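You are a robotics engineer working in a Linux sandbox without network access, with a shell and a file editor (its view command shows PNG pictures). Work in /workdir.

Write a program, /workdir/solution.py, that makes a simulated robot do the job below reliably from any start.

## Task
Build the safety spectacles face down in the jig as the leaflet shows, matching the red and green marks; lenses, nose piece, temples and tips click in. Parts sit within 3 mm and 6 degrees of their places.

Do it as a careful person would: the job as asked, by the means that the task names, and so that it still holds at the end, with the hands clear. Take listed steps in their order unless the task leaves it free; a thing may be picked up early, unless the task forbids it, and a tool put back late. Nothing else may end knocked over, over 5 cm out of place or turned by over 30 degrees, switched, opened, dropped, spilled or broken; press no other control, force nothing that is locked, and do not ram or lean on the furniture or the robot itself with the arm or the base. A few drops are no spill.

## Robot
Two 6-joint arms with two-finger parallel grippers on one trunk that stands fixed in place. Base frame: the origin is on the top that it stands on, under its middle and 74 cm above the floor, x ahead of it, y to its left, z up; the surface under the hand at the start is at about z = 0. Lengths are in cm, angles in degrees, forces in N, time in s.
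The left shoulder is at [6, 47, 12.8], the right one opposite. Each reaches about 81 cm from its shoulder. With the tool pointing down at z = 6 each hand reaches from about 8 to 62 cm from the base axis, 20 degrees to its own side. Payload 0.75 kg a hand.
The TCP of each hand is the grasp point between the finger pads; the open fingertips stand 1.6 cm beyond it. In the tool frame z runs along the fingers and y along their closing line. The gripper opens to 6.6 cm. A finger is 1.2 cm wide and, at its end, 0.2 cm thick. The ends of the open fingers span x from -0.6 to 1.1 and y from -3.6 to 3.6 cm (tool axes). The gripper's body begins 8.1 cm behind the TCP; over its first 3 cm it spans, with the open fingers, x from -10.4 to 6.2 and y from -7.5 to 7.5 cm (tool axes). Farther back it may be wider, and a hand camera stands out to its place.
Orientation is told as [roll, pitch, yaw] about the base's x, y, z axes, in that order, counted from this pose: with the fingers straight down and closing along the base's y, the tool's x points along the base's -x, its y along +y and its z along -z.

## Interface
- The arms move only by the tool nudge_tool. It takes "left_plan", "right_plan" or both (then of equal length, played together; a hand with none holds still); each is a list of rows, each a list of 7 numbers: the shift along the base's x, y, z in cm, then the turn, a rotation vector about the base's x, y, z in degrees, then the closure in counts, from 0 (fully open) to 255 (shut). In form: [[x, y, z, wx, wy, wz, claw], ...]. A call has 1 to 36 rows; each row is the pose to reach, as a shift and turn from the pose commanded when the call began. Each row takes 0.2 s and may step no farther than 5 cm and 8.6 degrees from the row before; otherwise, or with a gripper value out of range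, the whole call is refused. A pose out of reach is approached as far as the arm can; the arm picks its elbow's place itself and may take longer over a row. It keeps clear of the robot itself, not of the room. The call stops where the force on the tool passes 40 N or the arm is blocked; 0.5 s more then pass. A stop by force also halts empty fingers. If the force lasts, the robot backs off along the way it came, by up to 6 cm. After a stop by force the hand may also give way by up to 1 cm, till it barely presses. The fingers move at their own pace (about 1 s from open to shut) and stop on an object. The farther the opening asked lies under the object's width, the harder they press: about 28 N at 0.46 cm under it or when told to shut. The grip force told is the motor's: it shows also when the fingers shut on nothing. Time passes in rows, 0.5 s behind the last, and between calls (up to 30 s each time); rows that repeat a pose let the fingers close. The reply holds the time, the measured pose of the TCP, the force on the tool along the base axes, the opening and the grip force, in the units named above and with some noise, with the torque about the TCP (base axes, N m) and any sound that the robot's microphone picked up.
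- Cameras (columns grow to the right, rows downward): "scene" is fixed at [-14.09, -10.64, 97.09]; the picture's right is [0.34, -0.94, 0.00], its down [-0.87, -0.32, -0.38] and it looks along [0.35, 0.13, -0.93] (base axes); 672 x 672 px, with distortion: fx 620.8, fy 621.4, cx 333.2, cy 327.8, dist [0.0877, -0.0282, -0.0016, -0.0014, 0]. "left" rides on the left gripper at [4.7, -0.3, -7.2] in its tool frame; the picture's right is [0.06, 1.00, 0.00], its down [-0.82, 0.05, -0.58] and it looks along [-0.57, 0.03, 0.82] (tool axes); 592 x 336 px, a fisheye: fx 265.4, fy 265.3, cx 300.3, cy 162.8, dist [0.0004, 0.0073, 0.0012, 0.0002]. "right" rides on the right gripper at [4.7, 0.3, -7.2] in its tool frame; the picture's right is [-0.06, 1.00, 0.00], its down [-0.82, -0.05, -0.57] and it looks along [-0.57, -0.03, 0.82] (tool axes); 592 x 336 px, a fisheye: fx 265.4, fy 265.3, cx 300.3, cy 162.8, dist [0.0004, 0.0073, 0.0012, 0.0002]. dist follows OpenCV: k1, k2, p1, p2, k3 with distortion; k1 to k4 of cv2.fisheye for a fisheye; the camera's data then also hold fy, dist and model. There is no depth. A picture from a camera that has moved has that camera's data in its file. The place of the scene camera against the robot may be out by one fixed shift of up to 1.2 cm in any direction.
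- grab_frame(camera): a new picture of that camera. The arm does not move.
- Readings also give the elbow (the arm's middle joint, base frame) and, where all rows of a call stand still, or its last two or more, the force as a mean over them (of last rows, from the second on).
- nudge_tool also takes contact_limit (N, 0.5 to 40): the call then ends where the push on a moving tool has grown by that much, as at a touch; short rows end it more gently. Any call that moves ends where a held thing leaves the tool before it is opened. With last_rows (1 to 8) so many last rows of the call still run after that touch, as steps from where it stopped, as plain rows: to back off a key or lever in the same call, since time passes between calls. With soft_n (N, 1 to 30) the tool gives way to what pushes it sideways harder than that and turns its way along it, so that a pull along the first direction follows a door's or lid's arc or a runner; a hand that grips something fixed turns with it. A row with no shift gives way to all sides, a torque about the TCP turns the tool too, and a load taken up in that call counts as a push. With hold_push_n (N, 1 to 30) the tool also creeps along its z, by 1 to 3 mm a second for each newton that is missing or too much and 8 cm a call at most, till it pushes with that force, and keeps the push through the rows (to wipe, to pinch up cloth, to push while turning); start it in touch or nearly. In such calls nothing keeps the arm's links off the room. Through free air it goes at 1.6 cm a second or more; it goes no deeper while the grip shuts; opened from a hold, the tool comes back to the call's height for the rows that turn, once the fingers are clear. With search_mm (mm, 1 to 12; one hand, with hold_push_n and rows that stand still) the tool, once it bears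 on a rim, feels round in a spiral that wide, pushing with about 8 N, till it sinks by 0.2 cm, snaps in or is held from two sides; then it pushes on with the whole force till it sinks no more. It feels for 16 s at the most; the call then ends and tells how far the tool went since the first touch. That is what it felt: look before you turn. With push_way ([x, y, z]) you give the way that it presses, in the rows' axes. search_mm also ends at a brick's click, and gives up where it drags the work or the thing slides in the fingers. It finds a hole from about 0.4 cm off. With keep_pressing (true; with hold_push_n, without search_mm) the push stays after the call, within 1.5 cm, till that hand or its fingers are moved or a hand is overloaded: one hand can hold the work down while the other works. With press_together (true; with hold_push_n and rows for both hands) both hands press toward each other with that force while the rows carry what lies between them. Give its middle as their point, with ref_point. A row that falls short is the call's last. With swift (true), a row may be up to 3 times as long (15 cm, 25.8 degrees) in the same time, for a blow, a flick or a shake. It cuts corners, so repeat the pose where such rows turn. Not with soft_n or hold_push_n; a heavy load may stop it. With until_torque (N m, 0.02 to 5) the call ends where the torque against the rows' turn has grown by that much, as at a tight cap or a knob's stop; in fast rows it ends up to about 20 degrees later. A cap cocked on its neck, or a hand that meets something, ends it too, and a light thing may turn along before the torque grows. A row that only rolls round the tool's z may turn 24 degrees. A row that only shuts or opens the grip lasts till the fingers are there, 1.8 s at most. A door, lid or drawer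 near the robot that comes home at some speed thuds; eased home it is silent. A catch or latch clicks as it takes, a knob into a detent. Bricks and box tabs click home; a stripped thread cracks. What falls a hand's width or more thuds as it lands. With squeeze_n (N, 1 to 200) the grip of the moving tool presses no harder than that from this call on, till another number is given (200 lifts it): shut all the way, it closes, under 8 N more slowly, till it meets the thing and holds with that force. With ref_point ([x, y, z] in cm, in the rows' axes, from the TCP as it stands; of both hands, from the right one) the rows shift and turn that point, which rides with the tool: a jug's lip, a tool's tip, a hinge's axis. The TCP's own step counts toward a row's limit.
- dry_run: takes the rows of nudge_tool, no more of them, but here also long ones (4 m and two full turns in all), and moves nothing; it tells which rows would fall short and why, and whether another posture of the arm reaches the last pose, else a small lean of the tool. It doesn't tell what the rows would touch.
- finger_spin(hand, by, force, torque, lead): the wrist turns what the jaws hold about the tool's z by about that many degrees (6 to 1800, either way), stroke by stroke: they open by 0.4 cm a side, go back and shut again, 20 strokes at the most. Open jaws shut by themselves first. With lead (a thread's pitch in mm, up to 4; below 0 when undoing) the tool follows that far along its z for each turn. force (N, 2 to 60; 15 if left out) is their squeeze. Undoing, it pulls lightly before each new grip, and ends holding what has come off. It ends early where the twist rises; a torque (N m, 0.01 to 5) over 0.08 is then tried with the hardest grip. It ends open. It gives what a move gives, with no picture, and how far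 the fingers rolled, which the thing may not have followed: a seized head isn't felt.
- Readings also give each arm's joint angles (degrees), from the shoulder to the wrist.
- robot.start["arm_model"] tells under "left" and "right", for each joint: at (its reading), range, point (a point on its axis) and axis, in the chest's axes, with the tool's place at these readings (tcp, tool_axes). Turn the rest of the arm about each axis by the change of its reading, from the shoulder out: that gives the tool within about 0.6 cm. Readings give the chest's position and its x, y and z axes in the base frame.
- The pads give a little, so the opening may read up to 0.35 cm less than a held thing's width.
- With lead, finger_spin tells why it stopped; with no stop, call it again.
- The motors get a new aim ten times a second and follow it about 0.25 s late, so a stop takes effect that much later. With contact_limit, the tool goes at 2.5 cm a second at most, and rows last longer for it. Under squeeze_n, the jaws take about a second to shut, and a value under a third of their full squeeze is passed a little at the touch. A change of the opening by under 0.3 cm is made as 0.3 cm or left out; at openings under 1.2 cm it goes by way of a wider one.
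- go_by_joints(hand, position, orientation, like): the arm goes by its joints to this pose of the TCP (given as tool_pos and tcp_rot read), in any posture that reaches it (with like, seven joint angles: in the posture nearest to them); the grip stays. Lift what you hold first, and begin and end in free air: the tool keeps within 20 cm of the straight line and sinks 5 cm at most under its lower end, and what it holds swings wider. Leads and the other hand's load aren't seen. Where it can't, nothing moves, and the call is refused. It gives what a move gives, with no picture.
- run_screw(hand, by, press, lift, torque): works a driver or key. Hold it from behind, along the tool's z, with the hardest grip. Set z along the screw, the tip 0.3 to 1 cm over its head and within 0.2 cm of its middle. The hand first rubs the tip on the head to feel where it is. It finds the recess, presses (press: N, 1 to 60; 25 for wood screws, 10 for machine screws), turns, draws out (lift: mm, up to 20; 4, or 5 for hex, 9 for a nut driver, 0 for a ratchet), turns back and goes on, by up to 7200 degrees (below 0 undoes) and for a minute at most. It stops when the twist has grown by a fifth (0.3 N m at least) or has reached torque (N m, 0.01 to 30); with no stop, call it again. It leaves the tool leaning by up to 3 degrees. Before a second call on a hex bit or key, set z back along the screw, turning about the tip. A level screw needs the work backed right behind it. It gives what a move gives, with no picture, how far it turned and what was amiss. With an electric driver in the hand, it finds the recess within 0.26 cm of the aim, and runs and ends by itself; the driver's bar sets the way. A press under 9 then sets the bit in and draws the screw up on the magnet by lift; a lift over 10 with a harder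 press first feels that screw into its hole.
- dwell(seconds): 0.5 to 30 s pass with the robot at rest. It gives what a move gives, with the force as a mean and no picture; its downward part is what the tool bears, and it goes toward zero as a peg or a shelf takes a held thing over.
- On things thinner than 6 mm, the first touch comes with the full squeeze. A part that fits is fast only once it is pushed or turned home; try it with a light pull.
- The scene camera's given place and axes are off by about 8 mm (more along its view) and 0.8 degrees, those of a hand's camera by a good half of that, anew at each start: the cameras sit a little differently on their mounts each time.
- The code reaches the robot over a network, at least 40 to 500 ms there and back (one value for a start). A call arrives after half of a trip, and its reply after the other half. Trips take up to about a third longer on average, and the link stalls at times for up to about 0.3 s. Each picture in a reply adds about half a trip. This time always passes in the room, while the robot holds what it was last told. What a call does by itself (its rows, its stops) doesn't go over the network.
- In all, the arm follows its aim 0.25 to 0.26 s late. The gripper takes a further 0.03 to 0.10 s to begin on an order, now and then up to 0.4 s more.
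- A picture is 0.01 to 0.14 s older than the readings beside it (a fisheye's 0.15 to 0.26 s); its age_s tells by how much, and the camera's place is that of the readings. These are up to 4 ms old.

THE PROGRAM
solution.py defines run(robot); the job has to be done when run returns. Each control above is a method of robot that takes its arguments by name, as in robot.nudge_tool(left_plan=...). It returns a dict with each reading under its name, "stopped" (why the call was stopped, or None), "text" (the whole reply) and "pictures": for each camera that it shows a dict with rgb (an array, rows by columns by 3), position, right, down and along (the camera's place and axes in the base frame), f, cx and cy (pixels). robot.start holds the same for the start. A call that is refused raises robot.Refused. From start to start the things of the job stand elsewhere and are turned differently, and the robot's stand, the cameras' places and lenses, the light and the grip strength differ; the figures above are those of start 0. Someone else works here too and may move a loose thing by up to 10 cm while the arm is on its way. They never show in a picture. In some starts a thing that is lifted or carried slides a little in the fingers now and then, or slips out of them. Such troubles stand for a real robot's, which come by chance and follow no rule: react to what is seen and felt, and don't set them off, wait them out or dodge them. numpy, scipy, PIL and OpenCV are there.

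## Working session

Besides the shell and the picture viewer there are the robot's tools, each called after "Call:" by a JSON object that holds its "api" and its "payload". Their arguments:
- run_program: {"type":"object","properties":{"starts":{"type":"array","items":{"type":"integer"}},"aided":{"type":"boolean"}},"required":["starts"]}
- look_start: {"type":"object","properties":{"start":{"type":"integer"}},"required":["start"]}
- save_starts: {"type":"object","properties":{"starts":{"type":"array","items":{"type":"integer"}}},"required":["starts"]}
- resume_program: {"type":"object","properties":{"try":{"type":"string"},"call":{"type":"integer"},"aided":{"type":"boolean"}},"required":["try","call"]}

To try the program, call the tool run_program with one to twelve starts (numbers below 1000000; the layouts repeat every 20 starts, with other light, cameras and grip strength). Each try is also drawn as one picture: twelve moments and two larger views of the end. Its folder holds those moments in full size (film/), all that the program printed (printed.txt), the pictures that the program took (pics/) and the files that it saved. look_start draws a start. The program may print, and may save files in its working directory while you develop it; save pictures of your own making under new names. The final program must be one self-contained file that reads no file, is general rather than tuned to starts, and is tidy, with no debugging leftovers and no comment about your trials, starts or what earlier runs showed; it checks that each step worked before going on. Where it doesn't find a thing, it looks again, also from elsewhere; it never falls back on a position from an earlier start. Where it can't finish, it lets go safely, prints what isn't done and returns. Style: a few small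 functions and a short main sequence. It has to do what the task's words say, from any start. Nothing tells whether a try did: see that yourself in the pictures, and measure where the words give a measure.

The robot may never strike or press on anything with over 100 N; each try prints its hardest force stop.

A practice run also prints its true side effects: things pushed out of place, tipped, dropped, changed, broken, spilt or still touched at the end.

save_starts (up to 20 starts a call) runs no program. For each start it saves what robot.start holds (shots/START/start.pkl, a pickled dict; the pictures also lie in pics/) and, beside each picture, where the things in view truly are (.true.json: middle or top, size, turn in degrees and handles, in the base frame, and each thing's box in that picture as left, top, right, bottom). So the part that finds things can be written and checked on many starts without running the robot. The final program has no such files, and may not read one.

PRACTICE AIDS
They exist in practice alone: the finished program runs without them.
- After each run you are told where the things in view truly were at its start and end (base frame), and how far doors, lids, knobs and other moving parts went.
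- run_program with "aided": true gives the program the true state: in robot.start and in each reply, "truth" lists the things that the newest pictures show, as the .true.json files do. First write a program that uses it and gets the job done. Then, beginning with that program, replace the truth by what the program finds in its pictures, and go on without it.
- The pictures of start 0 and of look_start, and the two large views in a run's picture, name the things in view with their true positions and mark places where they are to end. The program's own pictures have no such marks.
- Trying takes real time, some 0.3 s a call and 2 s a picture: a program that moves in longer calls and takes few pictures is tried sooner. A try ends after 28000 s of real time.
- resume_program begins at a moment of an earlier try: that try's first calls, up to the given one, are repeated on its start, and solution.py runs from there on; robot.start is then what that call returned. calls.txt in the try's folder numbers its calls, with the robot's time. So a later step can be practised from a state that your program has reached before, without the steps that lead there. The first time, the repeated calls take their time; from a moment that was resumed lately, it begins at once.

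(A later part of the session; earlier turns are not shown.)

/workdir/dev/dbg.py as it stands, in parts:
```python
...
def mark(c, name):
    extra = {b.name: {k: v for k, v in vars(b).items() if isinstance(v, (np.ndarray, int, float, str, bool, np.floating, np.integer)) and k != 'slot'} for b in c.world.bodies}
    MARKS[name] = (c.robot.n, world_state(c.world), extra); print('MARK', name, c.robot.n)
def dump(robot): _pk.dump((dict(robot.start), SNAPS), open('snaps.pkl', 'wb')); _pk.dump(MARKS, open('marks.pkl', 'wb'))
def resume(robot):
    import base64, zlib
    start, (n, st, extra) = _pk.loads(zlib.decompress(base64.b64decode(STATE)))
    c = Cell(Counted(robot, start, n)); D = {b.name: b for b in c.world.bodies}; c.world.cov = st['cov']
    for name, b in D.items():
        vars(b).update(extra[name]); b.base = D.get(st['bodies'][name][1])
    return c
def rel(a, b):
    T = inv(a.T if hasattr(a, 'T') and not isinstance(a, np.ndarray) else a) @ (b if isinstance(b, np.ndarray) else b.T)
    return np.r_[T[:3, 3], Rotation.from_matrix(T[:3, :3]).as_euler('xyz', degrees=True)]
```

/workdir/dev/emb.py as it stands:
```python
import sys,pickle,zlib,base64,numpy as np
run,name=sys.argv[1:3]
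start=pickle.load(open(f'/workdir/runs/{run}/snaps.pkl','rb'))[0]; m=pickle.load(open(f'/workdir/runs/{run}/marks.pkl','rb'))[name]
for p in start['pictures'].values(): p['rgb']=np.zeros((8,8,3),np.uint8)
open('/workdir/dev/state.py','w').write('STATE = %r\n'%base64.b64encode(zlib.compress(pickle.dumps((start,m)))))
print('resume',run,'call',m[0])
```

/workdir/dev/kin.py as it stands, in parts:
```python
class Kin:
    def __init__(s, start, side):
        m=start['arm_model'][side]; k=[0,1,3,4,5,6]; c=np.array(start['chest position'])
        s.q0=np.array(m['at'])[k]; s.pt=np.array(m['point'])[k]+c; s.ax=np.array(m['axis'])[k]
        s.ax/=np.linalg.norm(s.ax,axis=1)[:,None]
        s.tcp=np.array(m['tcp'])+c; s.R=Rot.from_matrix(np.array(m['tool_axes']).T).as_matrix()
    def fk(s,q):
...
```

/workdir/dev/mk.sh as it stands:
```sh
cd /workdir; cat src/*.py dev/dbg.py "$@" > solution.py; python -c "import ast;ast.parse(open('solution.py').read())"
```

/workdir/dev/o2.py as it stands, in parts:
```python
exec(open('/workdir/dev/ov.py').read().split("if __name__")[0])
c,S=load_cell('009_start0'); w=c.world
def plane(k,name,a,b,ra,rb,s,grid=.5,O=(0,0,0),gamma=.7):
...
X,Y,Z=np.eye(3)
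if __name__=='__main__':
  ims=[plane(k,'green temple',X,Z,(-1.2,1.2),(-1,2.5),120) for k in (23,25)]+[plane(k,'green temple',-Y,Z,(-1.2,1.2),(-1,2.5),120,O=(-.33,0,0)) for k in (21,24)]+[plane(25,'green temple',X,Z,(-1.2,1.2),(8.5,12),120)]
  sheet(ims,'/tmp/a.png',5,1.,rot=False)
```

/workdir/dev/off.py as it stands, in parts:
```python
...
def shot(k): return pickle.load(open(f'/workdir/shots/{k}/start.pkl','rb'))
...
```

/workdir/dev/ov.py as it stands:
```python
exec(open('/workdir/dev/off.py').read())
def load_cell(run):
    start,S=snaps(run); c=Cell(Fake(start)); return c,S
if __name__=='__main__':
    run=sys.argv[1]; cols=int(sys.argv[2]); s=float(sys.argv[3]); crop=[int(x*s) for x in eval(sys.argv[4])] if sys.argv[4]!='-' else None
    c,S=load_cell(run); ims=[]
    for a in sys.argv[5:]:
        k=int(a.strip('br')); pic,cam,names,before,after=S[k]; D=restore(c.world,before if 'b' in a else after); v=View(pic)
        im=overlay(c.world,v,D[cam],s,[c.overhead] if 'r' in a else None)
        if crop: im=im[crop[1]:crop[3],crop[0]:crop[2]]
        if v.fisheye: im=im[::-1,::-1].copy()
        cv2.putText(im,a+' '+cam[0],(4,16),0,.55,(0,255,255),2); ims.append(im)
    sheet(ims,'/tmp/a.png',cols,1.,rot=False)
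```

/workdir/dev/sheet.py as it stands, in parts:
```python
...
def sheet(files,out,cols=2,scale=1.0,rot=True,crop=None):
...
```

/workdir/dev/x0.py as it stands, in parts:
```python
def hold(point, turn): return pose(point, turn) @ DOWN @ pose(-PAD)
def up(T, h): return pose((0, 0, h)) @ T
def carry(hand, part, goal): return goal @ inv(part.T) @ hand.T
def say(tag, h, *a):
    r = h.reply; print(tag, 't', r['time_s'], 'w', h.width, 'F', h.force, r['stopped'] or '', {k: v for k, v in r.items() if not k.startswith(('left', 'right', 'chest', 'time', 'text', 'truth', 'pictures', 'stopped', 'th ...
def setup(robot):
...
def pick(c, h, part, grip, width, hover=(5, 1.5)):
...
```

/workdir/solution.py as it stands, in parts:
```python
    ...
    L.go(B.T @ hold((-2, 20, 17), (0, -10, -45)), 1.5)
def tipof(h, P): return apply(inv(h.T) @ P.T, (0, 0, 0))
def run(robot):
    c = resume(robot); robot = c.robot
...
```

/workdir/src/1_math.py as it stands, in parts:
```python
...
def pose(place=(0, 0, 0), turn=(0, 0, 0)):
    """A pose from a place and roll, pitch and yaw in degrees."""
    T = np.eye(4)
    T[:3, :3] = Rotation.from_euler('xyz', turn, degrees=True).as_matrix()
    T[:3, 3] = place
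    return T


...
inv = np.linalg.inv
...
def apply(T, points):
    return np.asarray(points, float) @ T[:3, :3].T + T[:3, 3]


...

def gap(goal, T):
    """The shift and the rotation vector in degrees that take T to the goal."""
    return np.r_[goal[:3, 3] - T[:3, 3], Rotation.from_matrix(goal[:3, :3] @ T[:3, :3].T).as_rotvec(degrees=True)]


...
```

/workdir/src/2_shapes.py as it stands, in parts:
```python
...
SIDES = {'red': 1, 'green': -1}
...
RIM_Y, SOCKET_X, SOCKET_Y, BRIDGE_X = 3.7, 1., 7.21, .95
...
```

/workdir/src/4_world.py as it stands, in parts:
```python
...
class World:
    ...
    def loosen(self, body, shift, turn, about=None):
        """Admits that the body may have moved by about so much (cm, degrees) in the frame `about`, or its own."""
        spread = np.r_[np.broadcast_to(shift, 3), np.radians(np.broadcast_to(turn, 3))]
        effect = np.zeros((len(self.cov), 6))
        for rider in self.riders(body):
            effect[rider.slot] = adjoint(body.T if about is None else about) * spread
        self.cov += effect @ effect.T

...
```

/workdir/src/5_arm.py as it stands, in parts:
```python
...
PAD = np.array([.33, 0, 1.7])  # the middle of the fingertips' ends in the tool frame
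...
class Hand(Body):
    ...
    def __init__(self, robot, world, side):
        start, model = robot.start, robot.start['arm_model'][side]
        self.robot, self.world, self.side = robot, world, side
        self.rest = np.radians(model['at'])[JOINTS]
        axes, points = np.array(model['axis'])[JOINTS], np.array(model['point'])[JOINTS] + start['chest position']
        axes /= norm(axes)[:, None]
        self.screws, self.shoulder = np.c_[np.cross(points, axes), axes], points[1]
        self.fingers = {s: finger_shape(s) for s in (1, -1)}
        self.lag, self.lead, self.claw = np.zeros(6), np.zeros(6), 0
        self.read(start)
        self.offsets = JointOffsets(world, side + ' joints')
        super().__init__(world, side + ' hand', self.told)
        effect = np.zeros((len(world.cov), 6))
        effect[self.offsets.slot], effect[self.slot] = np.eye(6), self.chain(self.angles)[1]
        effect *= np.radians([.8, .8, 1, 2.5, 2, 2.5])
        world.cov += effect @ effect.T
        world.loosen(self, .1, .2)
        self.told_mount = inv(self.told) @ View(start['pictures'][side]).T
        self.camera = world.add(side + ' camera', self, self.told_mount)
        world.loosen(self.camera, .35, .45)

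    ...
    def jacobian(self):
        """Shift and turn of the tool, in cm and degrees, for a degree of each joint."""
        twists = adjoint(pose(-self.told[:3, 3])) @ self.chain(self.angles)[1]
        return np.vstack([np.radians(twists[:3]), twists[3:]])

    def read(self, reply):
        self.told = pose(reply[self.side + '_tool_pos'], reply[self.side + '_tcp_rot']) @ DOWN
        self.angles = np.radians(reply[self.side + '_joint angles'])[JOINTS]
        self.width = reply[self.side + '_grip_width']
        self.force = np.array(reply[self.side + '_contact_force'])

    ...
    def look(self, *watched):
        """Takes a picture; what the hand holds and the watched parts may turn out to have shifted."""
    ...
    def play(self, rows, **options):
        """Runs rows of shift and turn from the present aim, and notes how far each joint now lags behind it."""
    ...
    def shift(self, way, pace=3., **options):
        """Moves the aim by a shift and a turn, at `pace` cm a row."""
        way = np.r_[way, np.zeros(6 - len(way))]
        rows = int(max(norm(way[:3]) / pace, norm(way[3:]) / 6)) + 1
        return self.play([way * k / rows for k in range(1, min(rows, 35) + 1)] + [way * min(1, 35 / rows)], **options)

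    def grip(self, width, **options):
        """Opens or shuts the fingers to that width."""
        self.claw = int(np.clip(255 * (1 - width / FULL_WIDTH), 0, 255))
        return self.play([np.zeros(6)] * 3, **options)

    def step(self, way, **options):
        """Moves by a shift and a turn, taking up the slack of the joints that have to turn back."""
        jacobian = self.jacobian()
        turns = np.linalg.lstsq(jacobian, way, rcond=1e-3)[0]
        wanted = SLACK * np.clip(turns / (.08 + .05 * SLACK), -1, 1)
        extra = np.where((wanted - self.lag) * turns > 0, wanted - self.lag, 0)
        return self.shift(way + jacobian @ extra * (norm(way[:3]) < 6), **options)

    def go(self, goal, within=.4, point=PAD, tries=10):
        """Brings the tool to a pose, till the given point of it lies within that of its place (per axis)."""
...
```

View /tmp/a.png

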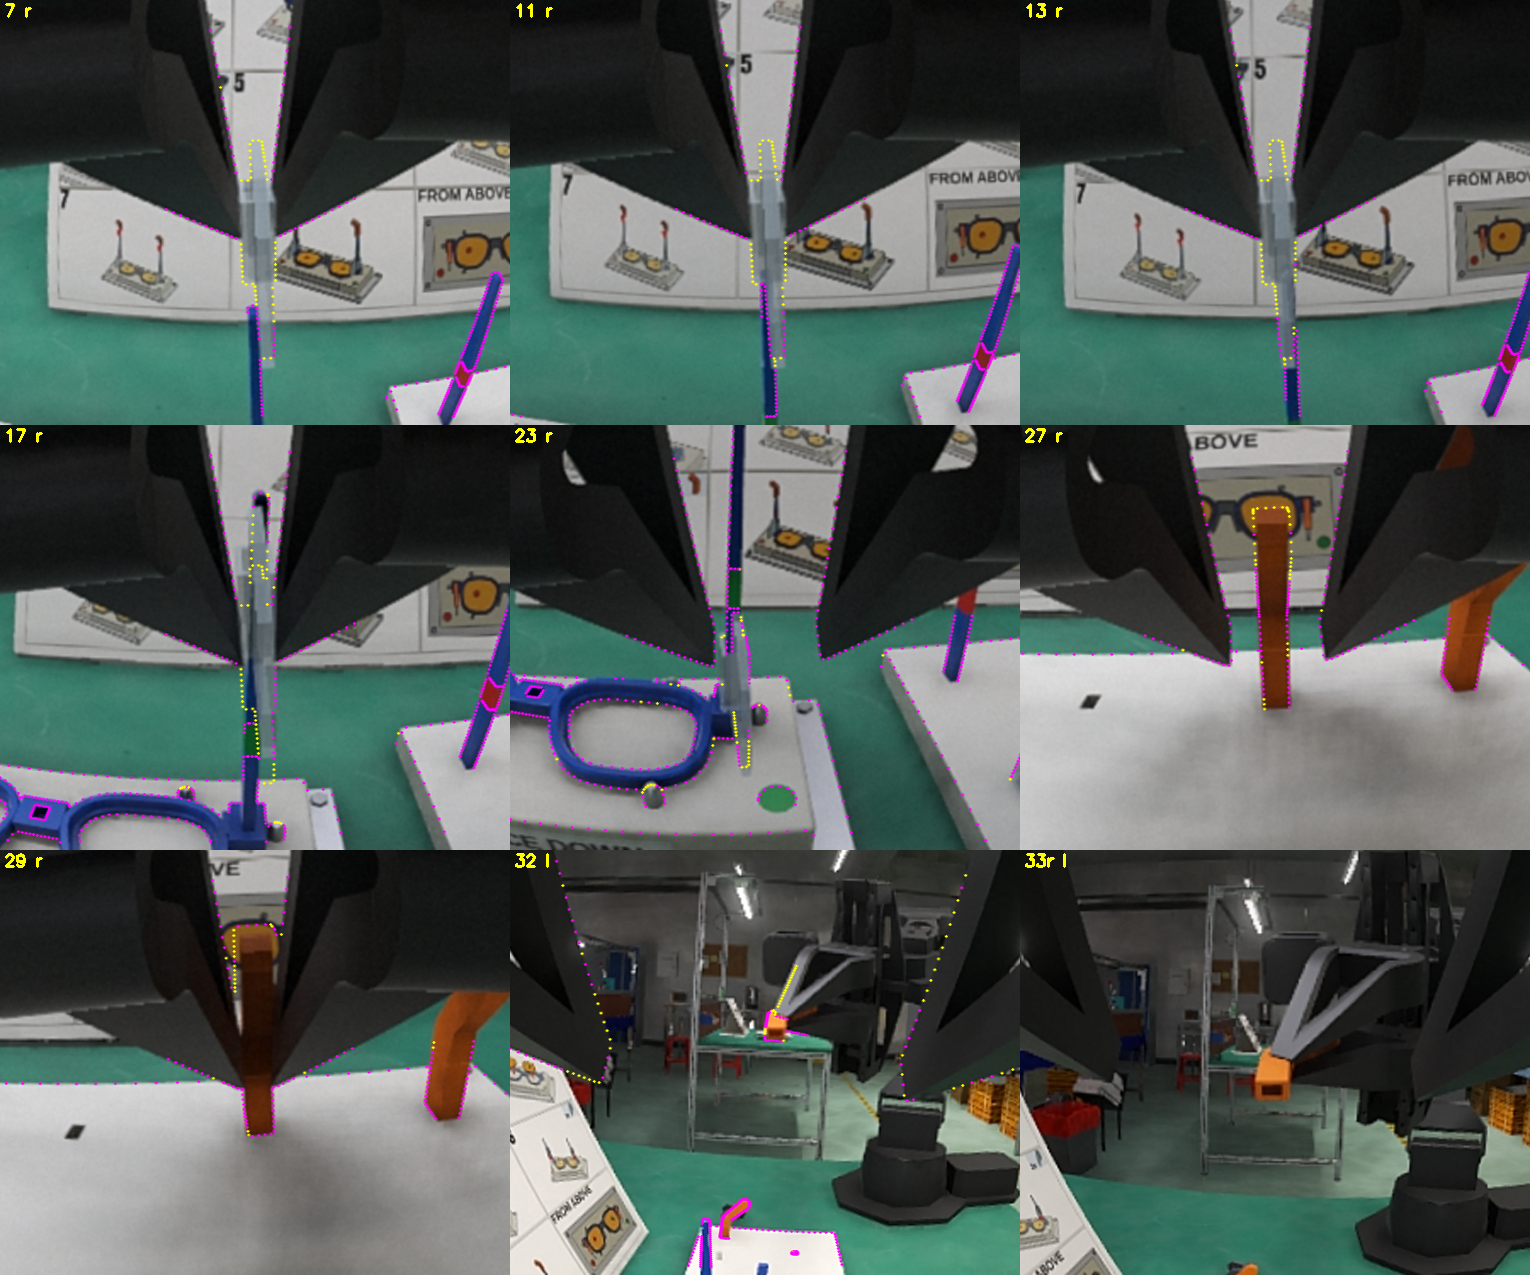

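```bash
cd /workdir; cat > dev/o3.py <<'EOF'
exec(open('/workdir/dev/o2.py').read().split("if __name__=='__main__':\n  ims")[0].replace("009_start0","014_start0"))
ims=[]
for k,(x0,y0) in ((33,(296-30,0)),):
    im=S[k][0]['rgb'][::-1,::-1,::-1]; 
    H,W=im.shape[:2]
    cx,cy=W-450+int((1275-1020)/1.7),H-250+int((1080-850)/1.7)
    ims.append(cv2.resize(np.ascontiguousarray(im[cy-25:cy+20,cx-22:cx+23]),None,fx=12,fy=12,interpolation=cv2.INTER_CUBIC))
    print(cx,cy)
    print(im[cy-6:cy+10,cx-13:cx+13,2])
im=S[8][0]['rgb'][::-1,::-1,::-1]; cx,cy=W-450+152,H-250+155
ims.append(cv2.resize(np.ascontiguousarray(im[cy-65:cy+70,cx-65:cx+70]),None,fx=4,fy=4,interpolation=cv2.INTER_CUBIC))
sheet(ims,'/tmp/a.png',2,1.,rot=False)
m=shot(0)['arm_model']['right']; print(m['range'],m['at']); print(np.round(m['point'],1),np.round(m['axis'],2),m['tcp'],m['tool_axes'])
EOF
python dev/o3.py
```

```text
292 221
[[ 95 102 152 220 231 232 232 232 231 232 232 231 231 231 231 228 228 228 230 234 209 157  88  49  24  14]
 [101 118 167 227 230 231 231 232 231 232 232 231 232 232 232 229 228 229 229 235 208 155  88  35  17  14]
 [ 97 138 192 231 231 231 230 232 232 231 231 231 232 231 231 231 229 229 230 234 206 152  89  28  14  12]
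 [ 63 130 200 234 232 232 232 232 232 232 232 232 232 232 231 230 231 231 231 237 203 147  86  26  13  12]
 [ 72 146 216 237 234 233 233 233 234 232 233 232 233 234 233 232 231 231 233 239 202 141  73  25  13  14]
 [ 88 165 230 239 237 236 236 237 238 236 236 236 236 237 236 236 235 236 237 239 201 135  67  29  25  26]
 [ 96 163 214 215 215 216 216 217 217 218 216 216 216 214 214 213 212 211 209 211 181 126  62  31  26  27]
 [ 96 145 182 178 178 183 186 185 185 186 185 183 182 180 178 176 175 173 171 174 158 119  65  36  30  29]
 [ 92 126 152 149 148 148 148 149 149 150 150 146 143 142 140 138 138 140 147 151 145 119  74  49  41  38]
 [ 90 127 153 151 148 115  97  96  96  94  92  85  76  74  73  73  87 120 147 149 144 122  85  63  58  60]
 [ 80 121 151 149 149  82  54  56  56  56  55  53  50  48  48  48  67 105 146 148 143 117  77  64  60  60]
 [ 77 118 151 148 147  74  43  44  45  45  45  43  42  41  40  41  62 100 145 146 142 115  75  64  60  61]
 [ 78 117 149 147 146  76  45  46  45  45  45  44  42  41  40  41  62 102 144 144 143 117  76  65  63  63]
 [ 77 115 147 147 145  78  46  47  46  46  45  44  42  41  40  41  63 103 144 143 143 120  77  66  66  66]
 [ 73 110 142 146 146  89  58  53  53  52  50  49  47  46  45  47  68 106 149 140 142 122  81  69  69  71]
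 [ 68 101 133 143 146 122 107 106 110 108 108 107 107 105  99 101 113 131 153 142 141 122  86  75  73  75]]
[[-175.0, 175.0], [-104.0, 70.0], [0.0, 0.0], [2.0, 178.0], [-175.0, 175.0], [-105.0, 126.0], [-175.0, 175.0]] [50.76, 12.52, 0.0, 64.48, 0.1, 103.62, 50.63]
[[  6.  -47.   -4.8]
 [  6.  -47.    0. ]
 [  6.  -47.    0. ]
 [ 13.8 -37.5  28. ]
 [ 26.1 -22.4  32.5]
 [ 32.3 -14.8  34.7]
 [ 32.2 -14.9  24.3]] [[ 0.    0.    1.  ]
 [-0.77  0.63  0.  ]
 [ 0.    0.    0.  ]
 [-0.77  0.63  0.  ]
 [ 0.62  0.75  0.22]
 [-0.77  0.63  0.  ]
 [-0.01 -0.01 -1.  ]] [32.13, -14.97, 14.77] [[-1.0, -0.0019, 0.0074], [-0.002, 1.0, -0.0074], [-0.0074, -0.0075, -0.9999]]
```

View /tmp/a.png

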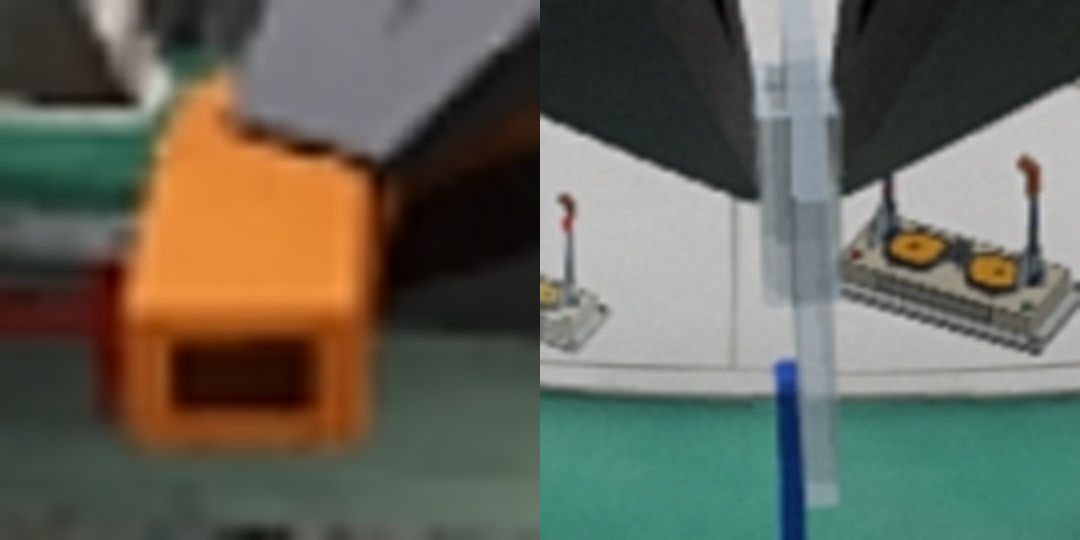

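```bash
cd /workdir; sed -i 's/gap(goal, T):/gap(goal, T):/' src/1_math.py
python - <<'EOF'
import re
p='/workdir/dev/x0.py'; s=open(p).read()
s=s.replace("r['stopped'] or '', {k: v for k, v in r.items() if not k.startswith(('left', 'right', 'chest', 'time', 'text', 'truth', 'pictures', 'stopped', 'the right tool', 'the left tool'))} or ''","(r['stopped'] or '')[:75], *[v for k, v in r.items() if not k.startswith(('left', 'right', 'chest', 'time', 'text', 'truth', 'pictures', 'stopped'))]")
s+="def tipof(h, P): return apply(inv(h.T) @ P.T, (0, 0, 0))\n"
open(p,'w').write(s)
EOF
cat > dev/x2.py <<'EOF'
def run(robot):
    c = resume(robot); robot = c.robot
    try:
        w = c.world; L, R = c.hands['left'], c.hands['right']; B = c.bench; F = c.parts['frame']; P = c.parts['green temple']
        R.lag[:] = 0; R.lead[:] = 0
        P.base = F; R.grip(2.5); w.loosen(F, .05, .5)
        R.shift((-4, 0, 3)); R.look(F)
        S = c.parts['red tip']; grip = hold((0, 0, .95), (0, -50, 90))
        R.shift((-2, 0, 9)); R.go(B.T @ hold((-3, -30, 17), (0, -30, 40)), 2); R.go(pose((0, -4, 6)) @ S.T @ grip, .6); R.grip(3.5); R.look()
        R.go(pose((0, -2.5, 1.5)) @ S.T @ grip, .4); R.look(); print(rel(B, S))
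        ok = R.go(S.T @ grip, .1, tries=20); R.look(); print(rel(B, S))
        R.grip(0); R.play([np.zeros(6)] * 2); S.base = R
        w.loosen(S, (.03, .08, .03), (1.5, 1, 1.5), R.T @ pose(PAD)); R.look(); say('shut', R, rel(S.T @ grip, R), rel(B, S))
        for z in (.8, 1, 1, 3): R.step(np.r_[0, 0, z, 0, 0, 0])
        R.look(); say('lifted', R, rel(S.T @ grip, R))
        R.go(carry(R, S, B.T @ pose((1, -27, 17))), 1)
        R.go(carry(R, S, P.T @ pose((0, 0, 13.2))), .5); R.look(); print(rel(P, S), rel(F, P))
        for z, tol in ((12, .2), (11.5, (.05, .05, .15))):
            ok = R.go(carry(R, S, P.T @ pose((0, 0, z))), tol, tipof(R, S), tries=30); R.look(); say('over', R, ok, rel(P, S))
        mark(c, 'tip')
        R.play([np.zeros(6)] * 5, hold_push_n=15, push_way=[0, 0, -1], search_mm=2); say('search', R, rel(P, S), R.lead)
        R.look(F); say('in', R, rel(P, S), rel(B, F))
    finally: dump(robot)
EOF
sh dev/mk.sh dev/state.py dev/x0.py dev/x2.py
```

```text
(no output)
```

Call:
{"api": "resume_program", "payload": {"try": "013_start0", "call": 97, "aided": true}}

```text
start 0: the program ran to its end; ended at 168 s after 34 calls; force stops 0; side effects: sp tip is still touched; picture: runs/015_start0/film.png
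truly, at the start (base frame, cm): frame front middle [22.5, 27.0, 3.0], turned -90.0 degrees; side shield middle [22.1, -15.5, 3.2], turned -90.0 degrees; side shield middle [22.1, -20.5, 3.2], turned -90.0 degrees; red-dot lens middle [32.0, 32.0, 2.8], turned -90.0 degrees; red-band temple middle [31.0, -15.5, 6.2], turned -90.0 degrees; ear tip middle [29.9, -25.5, 4.0], turned -90.0 degrees; green-dot lens middle [32.2, 22.0, 2.8], turned -92.0 degrees; green-band temple middle [31.0, -20.5, 6.2], turned -90.0 degrees; ear tip middle [29.9, -30.5, 4.0], turned -90.0 degrees; nose piece middle [30.6, -38.3, 0.8], turned 94.0 degrees; leaflet middle [51.0, -10.6, 13.3], turned -93.0 degrees; steel test ball middle [44.0, 29.0, 1.2], turned -90.0 degrees
truly, at the end (base frame, cm): frame front middle [26.0, 2.0, 3.7], turned -90.0 degrees; side shield middle [22.1, -15.5, 3.2], turned -90.0 degrees; side shield middle [22.1, -20.5, 3.2], turned -90.0 degrees; red-dot lens middle [32.0, 32.0, 2.8], turned -90.0 degrees; ear tip middle [29.9, -25.5, 4.0], turned -90.0 degrees; green-dot lens middle [32.2, 22.0, 2.8], turned -92.0 degrees; green-band temple middle [27.3, -5.2, 8.9], turned -86.0 degrees; ear tip middle [26.7, -5.0, 17.2], turned -90.0 degrees; nose piece middle [30.6, -38.3, 0.8], turned 94.0 degrees; leaflet middle [51.0, -10.6, 13.3], turned -93.0 degrees; steel test ball middle [44.0, 29.0, 1.2], turned -90.0 degrees
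  look 0 right 0.5s ben:0.93 fra:0.96 greshi:0.68
  look 1 right 0.7s ben:0.98 fra:0.89 redlen:0.18 grelen:0.76 greshi:0.77 gretip:0.77
  look 2 right 0.8s ben:0.94
[  5.03 -32.51   1.45  -0.02  -4.82  -0.01]
  look 3 right 0.8s ben:0.95 fra:0.88
[  5.03 -32.51   1.46   0.01  -4.87  -0.07]
  look 4 right 0.8s ben:0.93 redtip:1.00
shut t 131.7 w 0.98 F [0.7 0.  5.1]  [ 0.05 -0.04  0.16 -0.8  -0.13  0.89] [  5.04 -32.48   1.46   0.11  -5.41  -0.27]
  look 5 right 0.6s ben:0.95 redshi:0.69 redtip:0.92 greshi:0.80
lifted t 136.9 w 0.98 F [ 0.1 -0.9 -3.5]  [ 0.06 -0.04  0.16 -0.85 -0.11  0.97]
  look 6 right 0.2s ben:1.00 fra:0.90 redlen:0.53 redtip:0.96 grelen:0.21
[-0.15 -0.3  13.64 -0.31 -1.2   0.25] [ 1.02 -7.25  0.27 -0.11  0.36  0.81]
  look 7 right 0.3s ben:0.99 fra:0.88 redlen:0.62 redtip:0.96 grelen:0.37
over t 142.9 w 0.98 F [1.1 0.4 1.7]  True [ 0.04  0.16 12.15  0.47 -0.46  0.24]
  look 8 right 0.3s ben:0.99 fra:0.94 redlen:0.75 redtip:0.96 grelen:0.42
over t 148.7 w 0.98 F [ 0.6  1.5 -2. ]  True [ 0.06  0.03 11.47  0.19 -0.03  0.01]
MARK tip 129
search t 167.5 w 0.98 F [ 1.7 -0.1 13.1]  [0.39, -0.01, 0.0] [ 0.33  0.29 11.29  3.49 -0.93 -1.21] [-0.42 -0.05  1.07 -2.34  0.69  1.43]
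  look 9 right 0.3s ben:0.94 fra:0.82 redlen:0.62 redtip:1.00 grelen:0.46 gretem:0.05
in t 167.5 w 0.98 F [ 1.7 -0.1 13.1]  [0.39, -0.01, 0.0] [ 0.37  0.3  11.26  3.57 -0.8  -1.33] [ 0.05  0.04  3.06 -0.03  0.31  0.11]
```

```bash
cd /workdir; python dev/ov.py 015_start0 3 1.7 "(150,0,450,220)" 2 4 6 7 8 9
```

```text
(no output)
```

View /tmp/a.png

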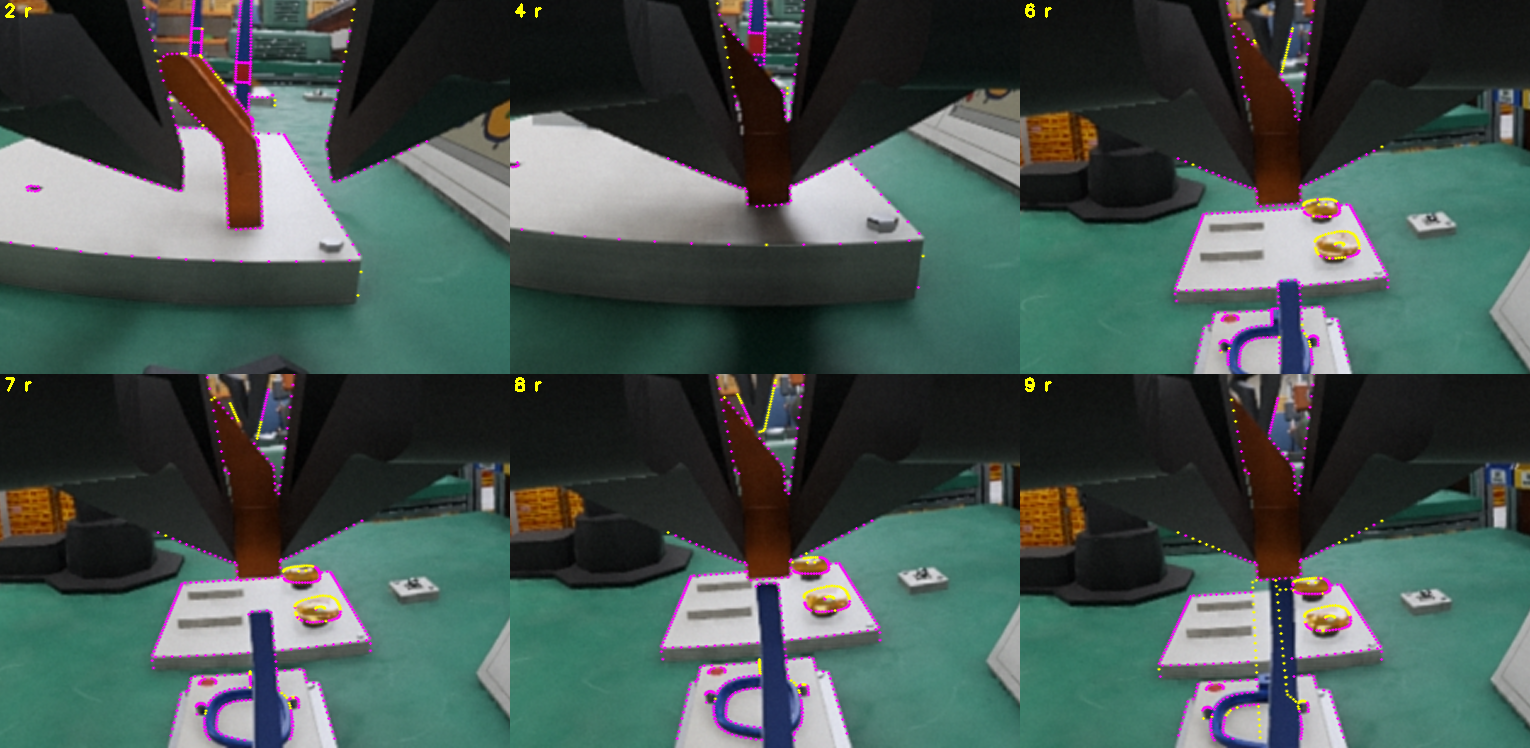

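```bash
cd /workdir; python dev/emb.py 015_start0 tip
cat > dev/x2.py <<'EOF'
def sink(h, d):
    J = h.jacobian(); way = J[:, 1] * -d / J[2, 1]
    h.play([way / 2, way])
def centre(h):
    lag = h.lag.copy(); lag[1] = 0
    h.play([-h.jacobian() @ lag * .7])
def run(robot):
    global VERBOSE; VERBOSE = False
    c = resume(robot); robot = c.robot
    try:
        w = c.world; L, R = c.hands['left'], c.hands['right']; B = c.bench; F = c.parts['frame']; P = c.parts['green temple']; S = c.parts['red tip']
        at = lambda: rel(P.T @ pose((0, 0, 11.25)), S)
        for k, (dx, dy) in enumerate([(0, .15), (0, -.15), (0, .1), (0, -.1), (0, .05), (0, -.05), (0, 0)]):
            n = robot.n
            for _ in range(2):
                ok = R.go(carry(R, S, P.T @ pose((dx, dy, 11.65))), (.02, .02, .2), tipof(R, S), tries=30); R.look(F)
            print('aim', dx, dy, ok, robot.n - n, at(), R.lag)
            if k % 2: centre(R)
            log = [at()[:3]]; still = 0
            for i in range(16):
                sink(R, .2); log.append(at()[:3])
                still = still + 1 if log[-1][2] < .1 and log[-2][2] - log[-1][2] < .05 else 0
                if log[-1][2] < -.25 or still >= 2: break
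            print(' '.join('%d,%d,%d' % tuple(np.round(p * 100)) for p in log), R.force)
            for i in range(10):
                sink(R, -.5)
                if at()[2] > .2: break
            print('   up', i, at())
    finally: dump(robot)
EOF
sh dev/mk.sh dev/state.py dev/x0.py dev/x2.py
```

```text
resume 015_start0 call 129
```

Call:
{"api": "resume_program", "payload": {"try": "015_start0", "call": 129, "aided": true}}

```text
start 0: the program ran to its end; ended at 486 s after 337 calls; force stops 0; side effects: sp tip is still touched; picture: runs/016_start0/film.png
truly, at the start (base frame, cm): frame front middle [22.5, 27.0, 3.0], turned -90.0 degrees; side shield middle [22.1, -15.5, 3.2], turned -90.0 degrees; side shield middle [22.1, -20.5, 3.2], turned -90.0 degrees; red-dot lens middle [32.0, 32.0, 2.8], turned -90.0 degrees; red-band temple middle [31.0, -15.5, 6.2], turned -90.0 degrees; ear tip middle [29.9, -25.5, 4.0], turned -90.0 degrees; green-dot lens middle [32.2, 22.0, 2.8], turned -92.0 degrees; green-band temple middle [31.0, -20.5, 6.2], turned -90.0 degrees; ear tip middle [29.9, -30.5, 4.0], turned -90.0 degrees; nose piece middle [30.6, -38.3, 0.8], turned 94.0 degrees; leaflet middle [51.0, -10.6, 13.3], turned -93.0 degrees; steel test ball middle [44.0, 29.0, 1.2], turned -90.0 degrees
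truly, at the end (base frame, cm): frame front middle [26.0, 1.9, 3.6], turned -89.0 degrees; side shield middle [22.1, -15.5, 3.2], turned -90.0 degrees; side shield middle [22.1, -20.5, 3.2], turned -90.0 degrees; red-dot lens middle [32.0, 32.0, 2.8], turned -90.0 degrees; ear tip middle [29.9, -25.5, 4.0], turned -90.0 degrees; green-dot lens middle [32.2, 22.0, 2.8], turned -92.0 degrees; green-band temple middle [27.1, -5.2, 8.9], turned -86.0 degrees; ear tip middle [26.6, -4.7, 17.6], turned -87.0 degrees; nose piece middle [30.6, -38.3, 0.8], turned 94.0 degrees; leaflet middle [51.0, -10.6, 13.3], turned -93.0 degrees; steel test ball middle [44.0, 29.0, 1.2], turned -90.0 degrees
aim 0 0.15 False 41 [ 0.04  0.17  0.37  0.03 -0.   -0.03] [-0.09 -0.26  0.09  0.25  0.25 -0.25]
4,17,37 -7,23,46 -13,26,44 -21,17,35 -13,15,41 -13,17,43 -16,9,19 -12,13,8 -3,10,-1 -5,6,-40 [-2.3 -2.6  0.9]
   up 4 [-0.22  0.13  0.42  0.22  0.26  0.51]
aim 0 -0.15 True 10 [ 0.07 -0.16  0.35  0.24 -0.05 -0.18] [ 0.03  0.9   0.02 -0.25  0.25  0.25]
-1,-25,27 -4,-23,10 -6,-22,3 -6,-18,4 -8,-17,3 [-1.9 -2.1  4.1]
   up 3 [-0.16 -0.19  0.21 -0.15  0.42 -0.01]
aim 0 0.1 False 45 [ 0.17  0.11  0.38  0.33  0.03 -0.33] [ 0.12  0.13 -0.3  -0.25 -0.    0.25]
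17,11,38 11,4,31 6,8,32 6,8,32 9,16,20 11,9,-2 17,23,1 19,23,0 [-2.  -1.9  2.9]
   up 4 [ 0.14  0.16  0.73  0.31 -0.48 -0.16]
aim 0 -0.1 True 43 [ 0.08 -0.1   0.39 -0.13 -0.1  -0.09] [-0.12  0.45 -0.25  0.09  0.25 -0.01]
1,-8,42 0,-8,42 -1,-4,45 0,-12,10 0,-5,1 -1,-6,-2 3,-7,-37 [-2.7 -2.2  0.1]
   up 4 [-0.01 -0.1   0.7   0.2  -0.31  0.11]
aim 0 0.05 False 62 [ 0.02  0.08  0.4   0.12 -0.15 -0.02] [-0.12  0.43 -0.28  0.25  0.25 -0.2 ]
2,8,40 -5,14,48 -5,14,49 -7,19,44 -9,24,19 -9,30,14 -8,40,18 -5,32,2 -5,33,1 -4,44,1 [-1.5 -3.1  8.3]
   up 4 [-0.01  0.21  0.29 -0.06 -0.01  0.47]
aim 0 -0.05 True 16 [ 0.07 -0.03  0.39  0.   -0.06 -0.27] [-0.12  0.58 -0.3   0.25  0.03 -0.25]
1,3,49 7,5,48 1,5,47 -1,-3,18 1,3,8 0,2,-42 [-2.7 -2.6  0.7]
   up 4 [-0.   -0.08  0.47 -0.14  0.   -0.11]
aim 0 0 True 35 [ 0.08  0.06  0.47 -0.04 -0.05  0.14] [-0.08  0.51 -0.08  0.25 -0.25 -0.25]
8,6,47 9,16,62 12,23,67 18,17,64 23,10,27 22,18,13 22,21,-7 22,30,-23 20,22,-44 [-2.3 -2.9  1.7]
   up 4 [ 0.23  0.21  0.55  0.39 -0.44  0.23]
```

```bash
cd /workdir; cat > dev/x2.py <<'EOF'
def run(robot):
    global VERBOSE; VERBOSE = False
    c = resume(robot); robot = c.robot
    try:
        w = c.world; L, R = c.hands['left'], c.hands['right']; B = c.bench
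        R.shift((0, -5, 12)); R.shift((0, 0, -3))
        def series(name, rows, n=8, **kw):
            log = []
            for i in range(n):
                p = apply(R.told, PAD); t = R.reply['time_s']; R.play(rows, **kw); log.append(apply(R.told, PAD) - p)
            print(name, 'dt %.1f' % (R.reply['time_s'] - t), ' '.join('%d,%d,%d' % tuple(np.round(p * 100)) for p in log))
        z = np.r_[0, 0, -.2, 0, 0, 0]
        series('zero1', [z * 0], 5); series('zero4', [z * 0] * 4, 5)
        series('plain1', [z]); series('plain6', [z * k / 6 for k in range(1, 7)])
        series('plain+rest', [z] * 4)
        R.shift((0, 0, 8)); R.shift((0, 0, -3))
        series('limit', [z], contact_limit=30); series('soft', [z], soft_n=30)
        series('tiny', [z / 4])
        R.shift((0, 0, 8)); R.shift((0, 0, -3))
        series('push', [z * 0], 4, hold_push_n=1, push_way=[0, 0, -1])
    finally: dump(robot)
EOF
sh dev/mk.sh dev/state.py dev/x0.py dev/x2.py
```

```text
(no output)
```

Call:
{"api": "resume_program", "payload": {"try": "015_start0", "call": 129, "aided": true}}

```text
start 0: the program ran to its end; ended at 224 s after 68 calls; force stops 0; side effects: sp tip is still touched; picture: runs/017_start0/film.png
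truly, at the start (base frame, cm): frame front middle [22.5, 27.0, 3.0], turned -90.0 degrees; side shield middle [22.1, -15.5, 3.2], turned -90.0 degrees; side shield middle [22.1, -20.5, 3.2], turned -90.0 degrees; red-dot lens middle [32.0, 32.0, 2.8], turned -90.0 degrees; red-band temple middle [31.0, -15.5, 6.2], turned -90.0 degrees; ear tip middle [29.9, -25.5, 4.0], turned -90.0 degrees; green-dot lens middle [32.2, 22.0, 2.8], turned -92.0 degrees; green-band temple middle [31.0, -20.5, 6.2], turned -90.0 degrees; ear tip middle [29.9, -30.5, 4.0], turned -90.0 degrees; nose piece middle [30.6, -38.3, 0.8], turned 94.0 degrees; leaflet middle [51.0, -10.6, 13.3], turned -93.0 degrees; steel test ball middle [44.0, 29.0, 1.2], turned -90.0 degrees
truly, at the end (base frame, cm): frame front middle [26.1, 2.0, 3.6], turned -90.0 degrees; side shield middle [22.1, -15.5, 3.2], turned -90.0 degrees; side shield middle [22.1, -20.5, 3.2], turned -90.0 degrees; red-dot lens middle [32.0, 32.0, 2.8], turned -90.0 degrees; red-band temple middle [31.0, -15.5, 6.2], turned -90.0 degrees; ear tip middle [29.9, -25.5, 4.0], turned -90.0 degrees; green-dot lens middle [32.2, 22.0, 2.8], turned -92.0 degrees; green-band temple middle [27.1, -5.2, 8.9], turned -86.0 degrees; ear tip middle [26.7, -10.0, 28.5], turned -89.0 degrees; nose piece middle [30.6, -38.3, 0.8], turned 94.0 degrees; steel test ball middle [44.0, 29.0, 1.2], turned -90.0 degrees; leaflet middle [51.0, -10.6, 13.3], turned -93.0 degrees
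zero1 dt 0.8 2,1,-1 -1,-1,-2 -1,0,-1 2,-1,-4 -1,0,-1
zero4 dt 1.4 0,-1,-1 -1,0,-2 0,-1,-1 -1,0,0 -1,-1,2
plain1 dt 0.8 -2,0,-2 3,0,-11 -3,-4,-22 0,-2,-18 -2,-4,-20 0,0,-18 2,-3,-12 1,-1,-13
plain6 dt 1.8 10,-2,-9 -7,0,-19 -4,-5,-29 0,0,-12 0,-4,-14 0,4,-7 -2,-3,-29 -3,-3,-21
plain+rest dt 1.4 -1,0,-10 2,-1,-18 -1,1,-21 0,-4,-21 -4,0,-24 11,6,-29 -8,-4,-20 10,3,-10
limit dt 0.8 2,-1,-17 -4,4,-22 -1,5,-8 -6,-3,-13 -2,-3,-24 3,-1,-7 4,-2,-13 1,4,-12
soft dt 0.8 -4,-4,-17 2,-5,-17 -2,3,-16 -1,-5,-20 -3,-3,-20 -1,2,-5 -2,-1,-10 1,-1,-22
tiny dt 0.9 3,2,-10 0,-1,-3 -3,-1,-4 3,-1,-11 0,0,-3 -1,1,-1 0,0,-2 1,0,-9
push dt 0.9 0,1,-4 -1,0,-1 0,2,-5 0,0,-2
```

```bash
cd /workdir; cat > dev/x2.py <<'EOF'
def run(robot):
    global VERBOSE; VERBOSE = False
    c = resume(robot); robot = c.robot
    try:
        w = c.world; L, R = c.hands['left'], c.hands['right']; B = c.bench; F = c.parts['frame']; P = c.parts['green temple']; S = c.parts['red tip']
        at = lambda: rel(P.T @ pose((0, 0, 11.25)), S)
        for k in range(8):
            R.go(carry(R, S, P.T @ pose((0, 0, 12.5))), .3, tipof(R, S)); R.look(F)
            ok = R.go(carry(R, S, P.T @ pose((0, 0, 11.7))), (.06, .06, .15), tipof(R, S), tries=10)
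            log = [at()[:3]]; still = 0
            for i in range(16):
                e = log[-1]; R.play([[-e[0] * .6, -e[1] * .6, -.2, 0, 0, 0]]); log.append(at()[:3])
                still = still + 1 if log[-1][2] < .1 and log[-2][2] - log[-1][2] < .05 else 0
                if log[-1][2] < -.3 or still >= 3: break
            print(ok, ' '.join('%d,%d,%d' % tuple(np.round(p * 100)) for p in log), R.force)
            if log[-1][2] < -.3: break
        mark(c, 'entered')
        for i in range(22):
            e = at(); R.play([[-e[0] * .7, -e[1] * .7, -.3, *(-.5 * e[3:])]]); say('push', R, at())
            if R.reply.get('heard') or R.force[2] > 30: break
        R.look(F); print(at(), rel(B, F), R.lead)
        mark(c, 'pushed')
    finally: dump(robot)
EOF
sh dev/mk.sh dev/state.py dev/x0.py dev/x2.py
```

```text
(no output)
```

Call:
{"api": "resume_program", "payload": {"try": "015_start0", "call": 129, "aided": true}}

```text
start 0: the program ran to its end; ended at 169 s after 24 calls; force stops 0; side effects: sp tip is still touched; picture: runs/018_start0/film.png
truly, at the start (base frame, cm): frame front middle [22.5, 27.0, 3.0], turned -90.0 degrees; side shield middle [22.1, -15.5, 3.2], turned -90.0 degrees; side shield middle [22.1, -20.5, 3.2], turned -90.0 degrees; red-dot lens middle [32.0, 32.0, 2.8], turned -90.0 degrees; red-band temple middle [31.0, -15.5, 6.2], turned -90.0 degrees; ear tip middle [29.9, -25.5, 4.0], turned -90.0 degrees; green-dot lens middle [32.2, 22.0, 2.8], turned -92.0 degrees; green-band temple middle [31.0, -20.5, 6.2], turned -90.0 degrees; ear tip middle [29.9, -30.5, 4.0], turned -90.0 degrees; nose piece middle [30.6, -38.3, 0.8], turned 94.0 degrees; leaflet middle [51.0, -10.6, 13.3], turned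 -93.0 degrees; steel test ball middle [44.0, 29.0, 1.2], turned -90.0 degrees
truly, at the end (base frame, cm): frame front middle [26.1, 2.0, 3.6], turned -90.0 degrees; side shield middle [22.1, -15.5, 3.2], turned -90.0 degrees; side shield middle [22.1, -20.5, 3.2], turned -90.0 degrees; red-dot lens middle [32.0, 32.0, 2.8], turned -90.0 degrees; ear tip middle [29.9, -25.5, 4.0], turned -90.0 degrees; green-dot lens middle [32.2, 22.0, 2.8], turned -92.0 degrees; green-band temple middle [27.1, -5.2, 8.9], turned -87.0 degrees; ear tip middle [26.4, -5.2, 15.5], turned -88.0 degrees; nose piece middle [30.6, -38.3, 0.8], turned 94.0 degrees; leaflet middle [51.0, -10.6, 13.3], turned -93.0 degrees; steel test ball middle [44.0, 29.0, 1.2], turned -90.0 degrees
True -2,1,46 7,13,56 12,21,63 3,13,40 5,13,35 -6,6,15 -4,10,0 -6,9,-18 -6,5,-39 [0.8 0.2 2.2]
MARK entered 145
push t 163.9 w 0.98 F [0.4 0.  3.5]  [-0.03  0.04 -0.63  0.86 -0.41  0.1 ]
push t 164.7 w 0.98 F [-0.6 -0.3  2.8]  [-0.03 -0.06 -0.88  0.35 -0.1  -0.13]
push t 165.5 w 0.98 F [ 0.5 -0.6  4.7]  [ 0.08 -0.   -1.06  0.36 -0.1  -0.32]
push t 166.3 w 0.98 F [ 1.7 -0.6  5.7]  [ 0.14  0.04 -1.19  0.57 -0.22 -0.37]
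push t 167.2 w 0.98 F [-0.6 -0.8  7.5]  [ 0.05  0.04 -1.26  0.57 -0.22  0.03]
push t 168.0 w 0.98 F [-0.4 -0.9  9.2]  [ 0.   -0.03 -1.37  0.37 -0.03 -0.14]
push t 168.8 w 0.98 F [-1.  -1.6  9.6]  snap [ 0.06  0.02 -1.66  0.17  0.03 -0.06]
[ 0.05  0.04 -1.6   0.41 -0.11 -0.24] [ 0.06  0.04  3.05 -0.05  0.26  0.08] [-0.16 -0.38 -1.97 -2.35  1.11  0.43]
MARK pushed 153
```

```bash
cd /workdir; python dev/emb.py 010_start0 frame; cat > dev/x2.py <<'EOF'
def run(robot):
    global VERBOSE; VERBOSE = False
    c = resume(robot); robot = c.robot
    try:
        w = c.world; L, R = c.hands['left'], c.hands['right']; B = c.bench; F = c.parts['frame']
        for colour, off in (('green', (0, 0)), ('red', (.17, -.12))):
            P = c.parts[colour + ' lens']; grip = hold((0, 0, .3), (0, -15, -90)); L.grip(6.6)
            L.go(up(P.T @ grip, 8), 1); L.look(); print(rel(B, P), P.match)
            pick(c, L, P, grip, 3.9, (4, 1.2))
            L.go(up(L.T, 4), 1); L.look(); say('lifted', L, rel(P.T @ grip, L), P.match)
            seat = F.T @ pose((off[0], RIM_Y * SIDES[colour] + off[1], .17))
            at = lambda: rel(seat, P)
            L.go(carry(L, P, up(seat, 4)), .6); L.look(); L.go(carry(L, P, up(seat, 1.2)), .2); L.look(F); print(at(), P.match, F.match)
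            ok = L.go(carry(L, P, up(seat, .7)), (.06, .06, .15), tipof(L, P), tries=10)
            log = [at()[:3]]; still = 0
            for i in range(16):
                e = log[-1]; L.play([[-e[0] * .6, -e[1] * .6, -.2, 0, 0, 0]]); log.append(at()[:3])
                still = still + 1 if log[-1][2] < .5 and log[-2][2] - log[-1][2] < .05 else 0
                if log[-1][2] < .05 or still >= 2: break
            print(ok, ' '.join('%d,%d,%d' % tuple(np.round(p * 100)) for p in log), L.force)
            L.look(); print(at(), P.match)
            P.base = F; L.grip(5); say('open', L); w.loosen(P, .15, 3); L.go(up(L.T, 2), .5); L.look(F); print('released', at(), P.match, rel(B, F))
            mark(c, colour)
            L.grip(0); press = hold((0, 0, .55), (0, -15, -90))
            L.go(up(seat @ press, .5), .15)
            L.play([np.zeros(6)] * 5, hold_push_n=25, push_way=[0, 0, -1], search_mm=3); say('search', L, rel(seat @ press, L))
            L.lag[:] = 0; L.shift((0, 0, 4)); L.grip(6.6); w.loosen(P, .15, 3); L.look(F); print('pressed', at(), P.match, rel(B, F))
        mark(c, 'lenses')
    finally: dump(robot)
EOF
sh dev/mk.sh dev/state.py dev/x0.py dev/x2.py
```

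```text
resume 010_start0 call 48
```

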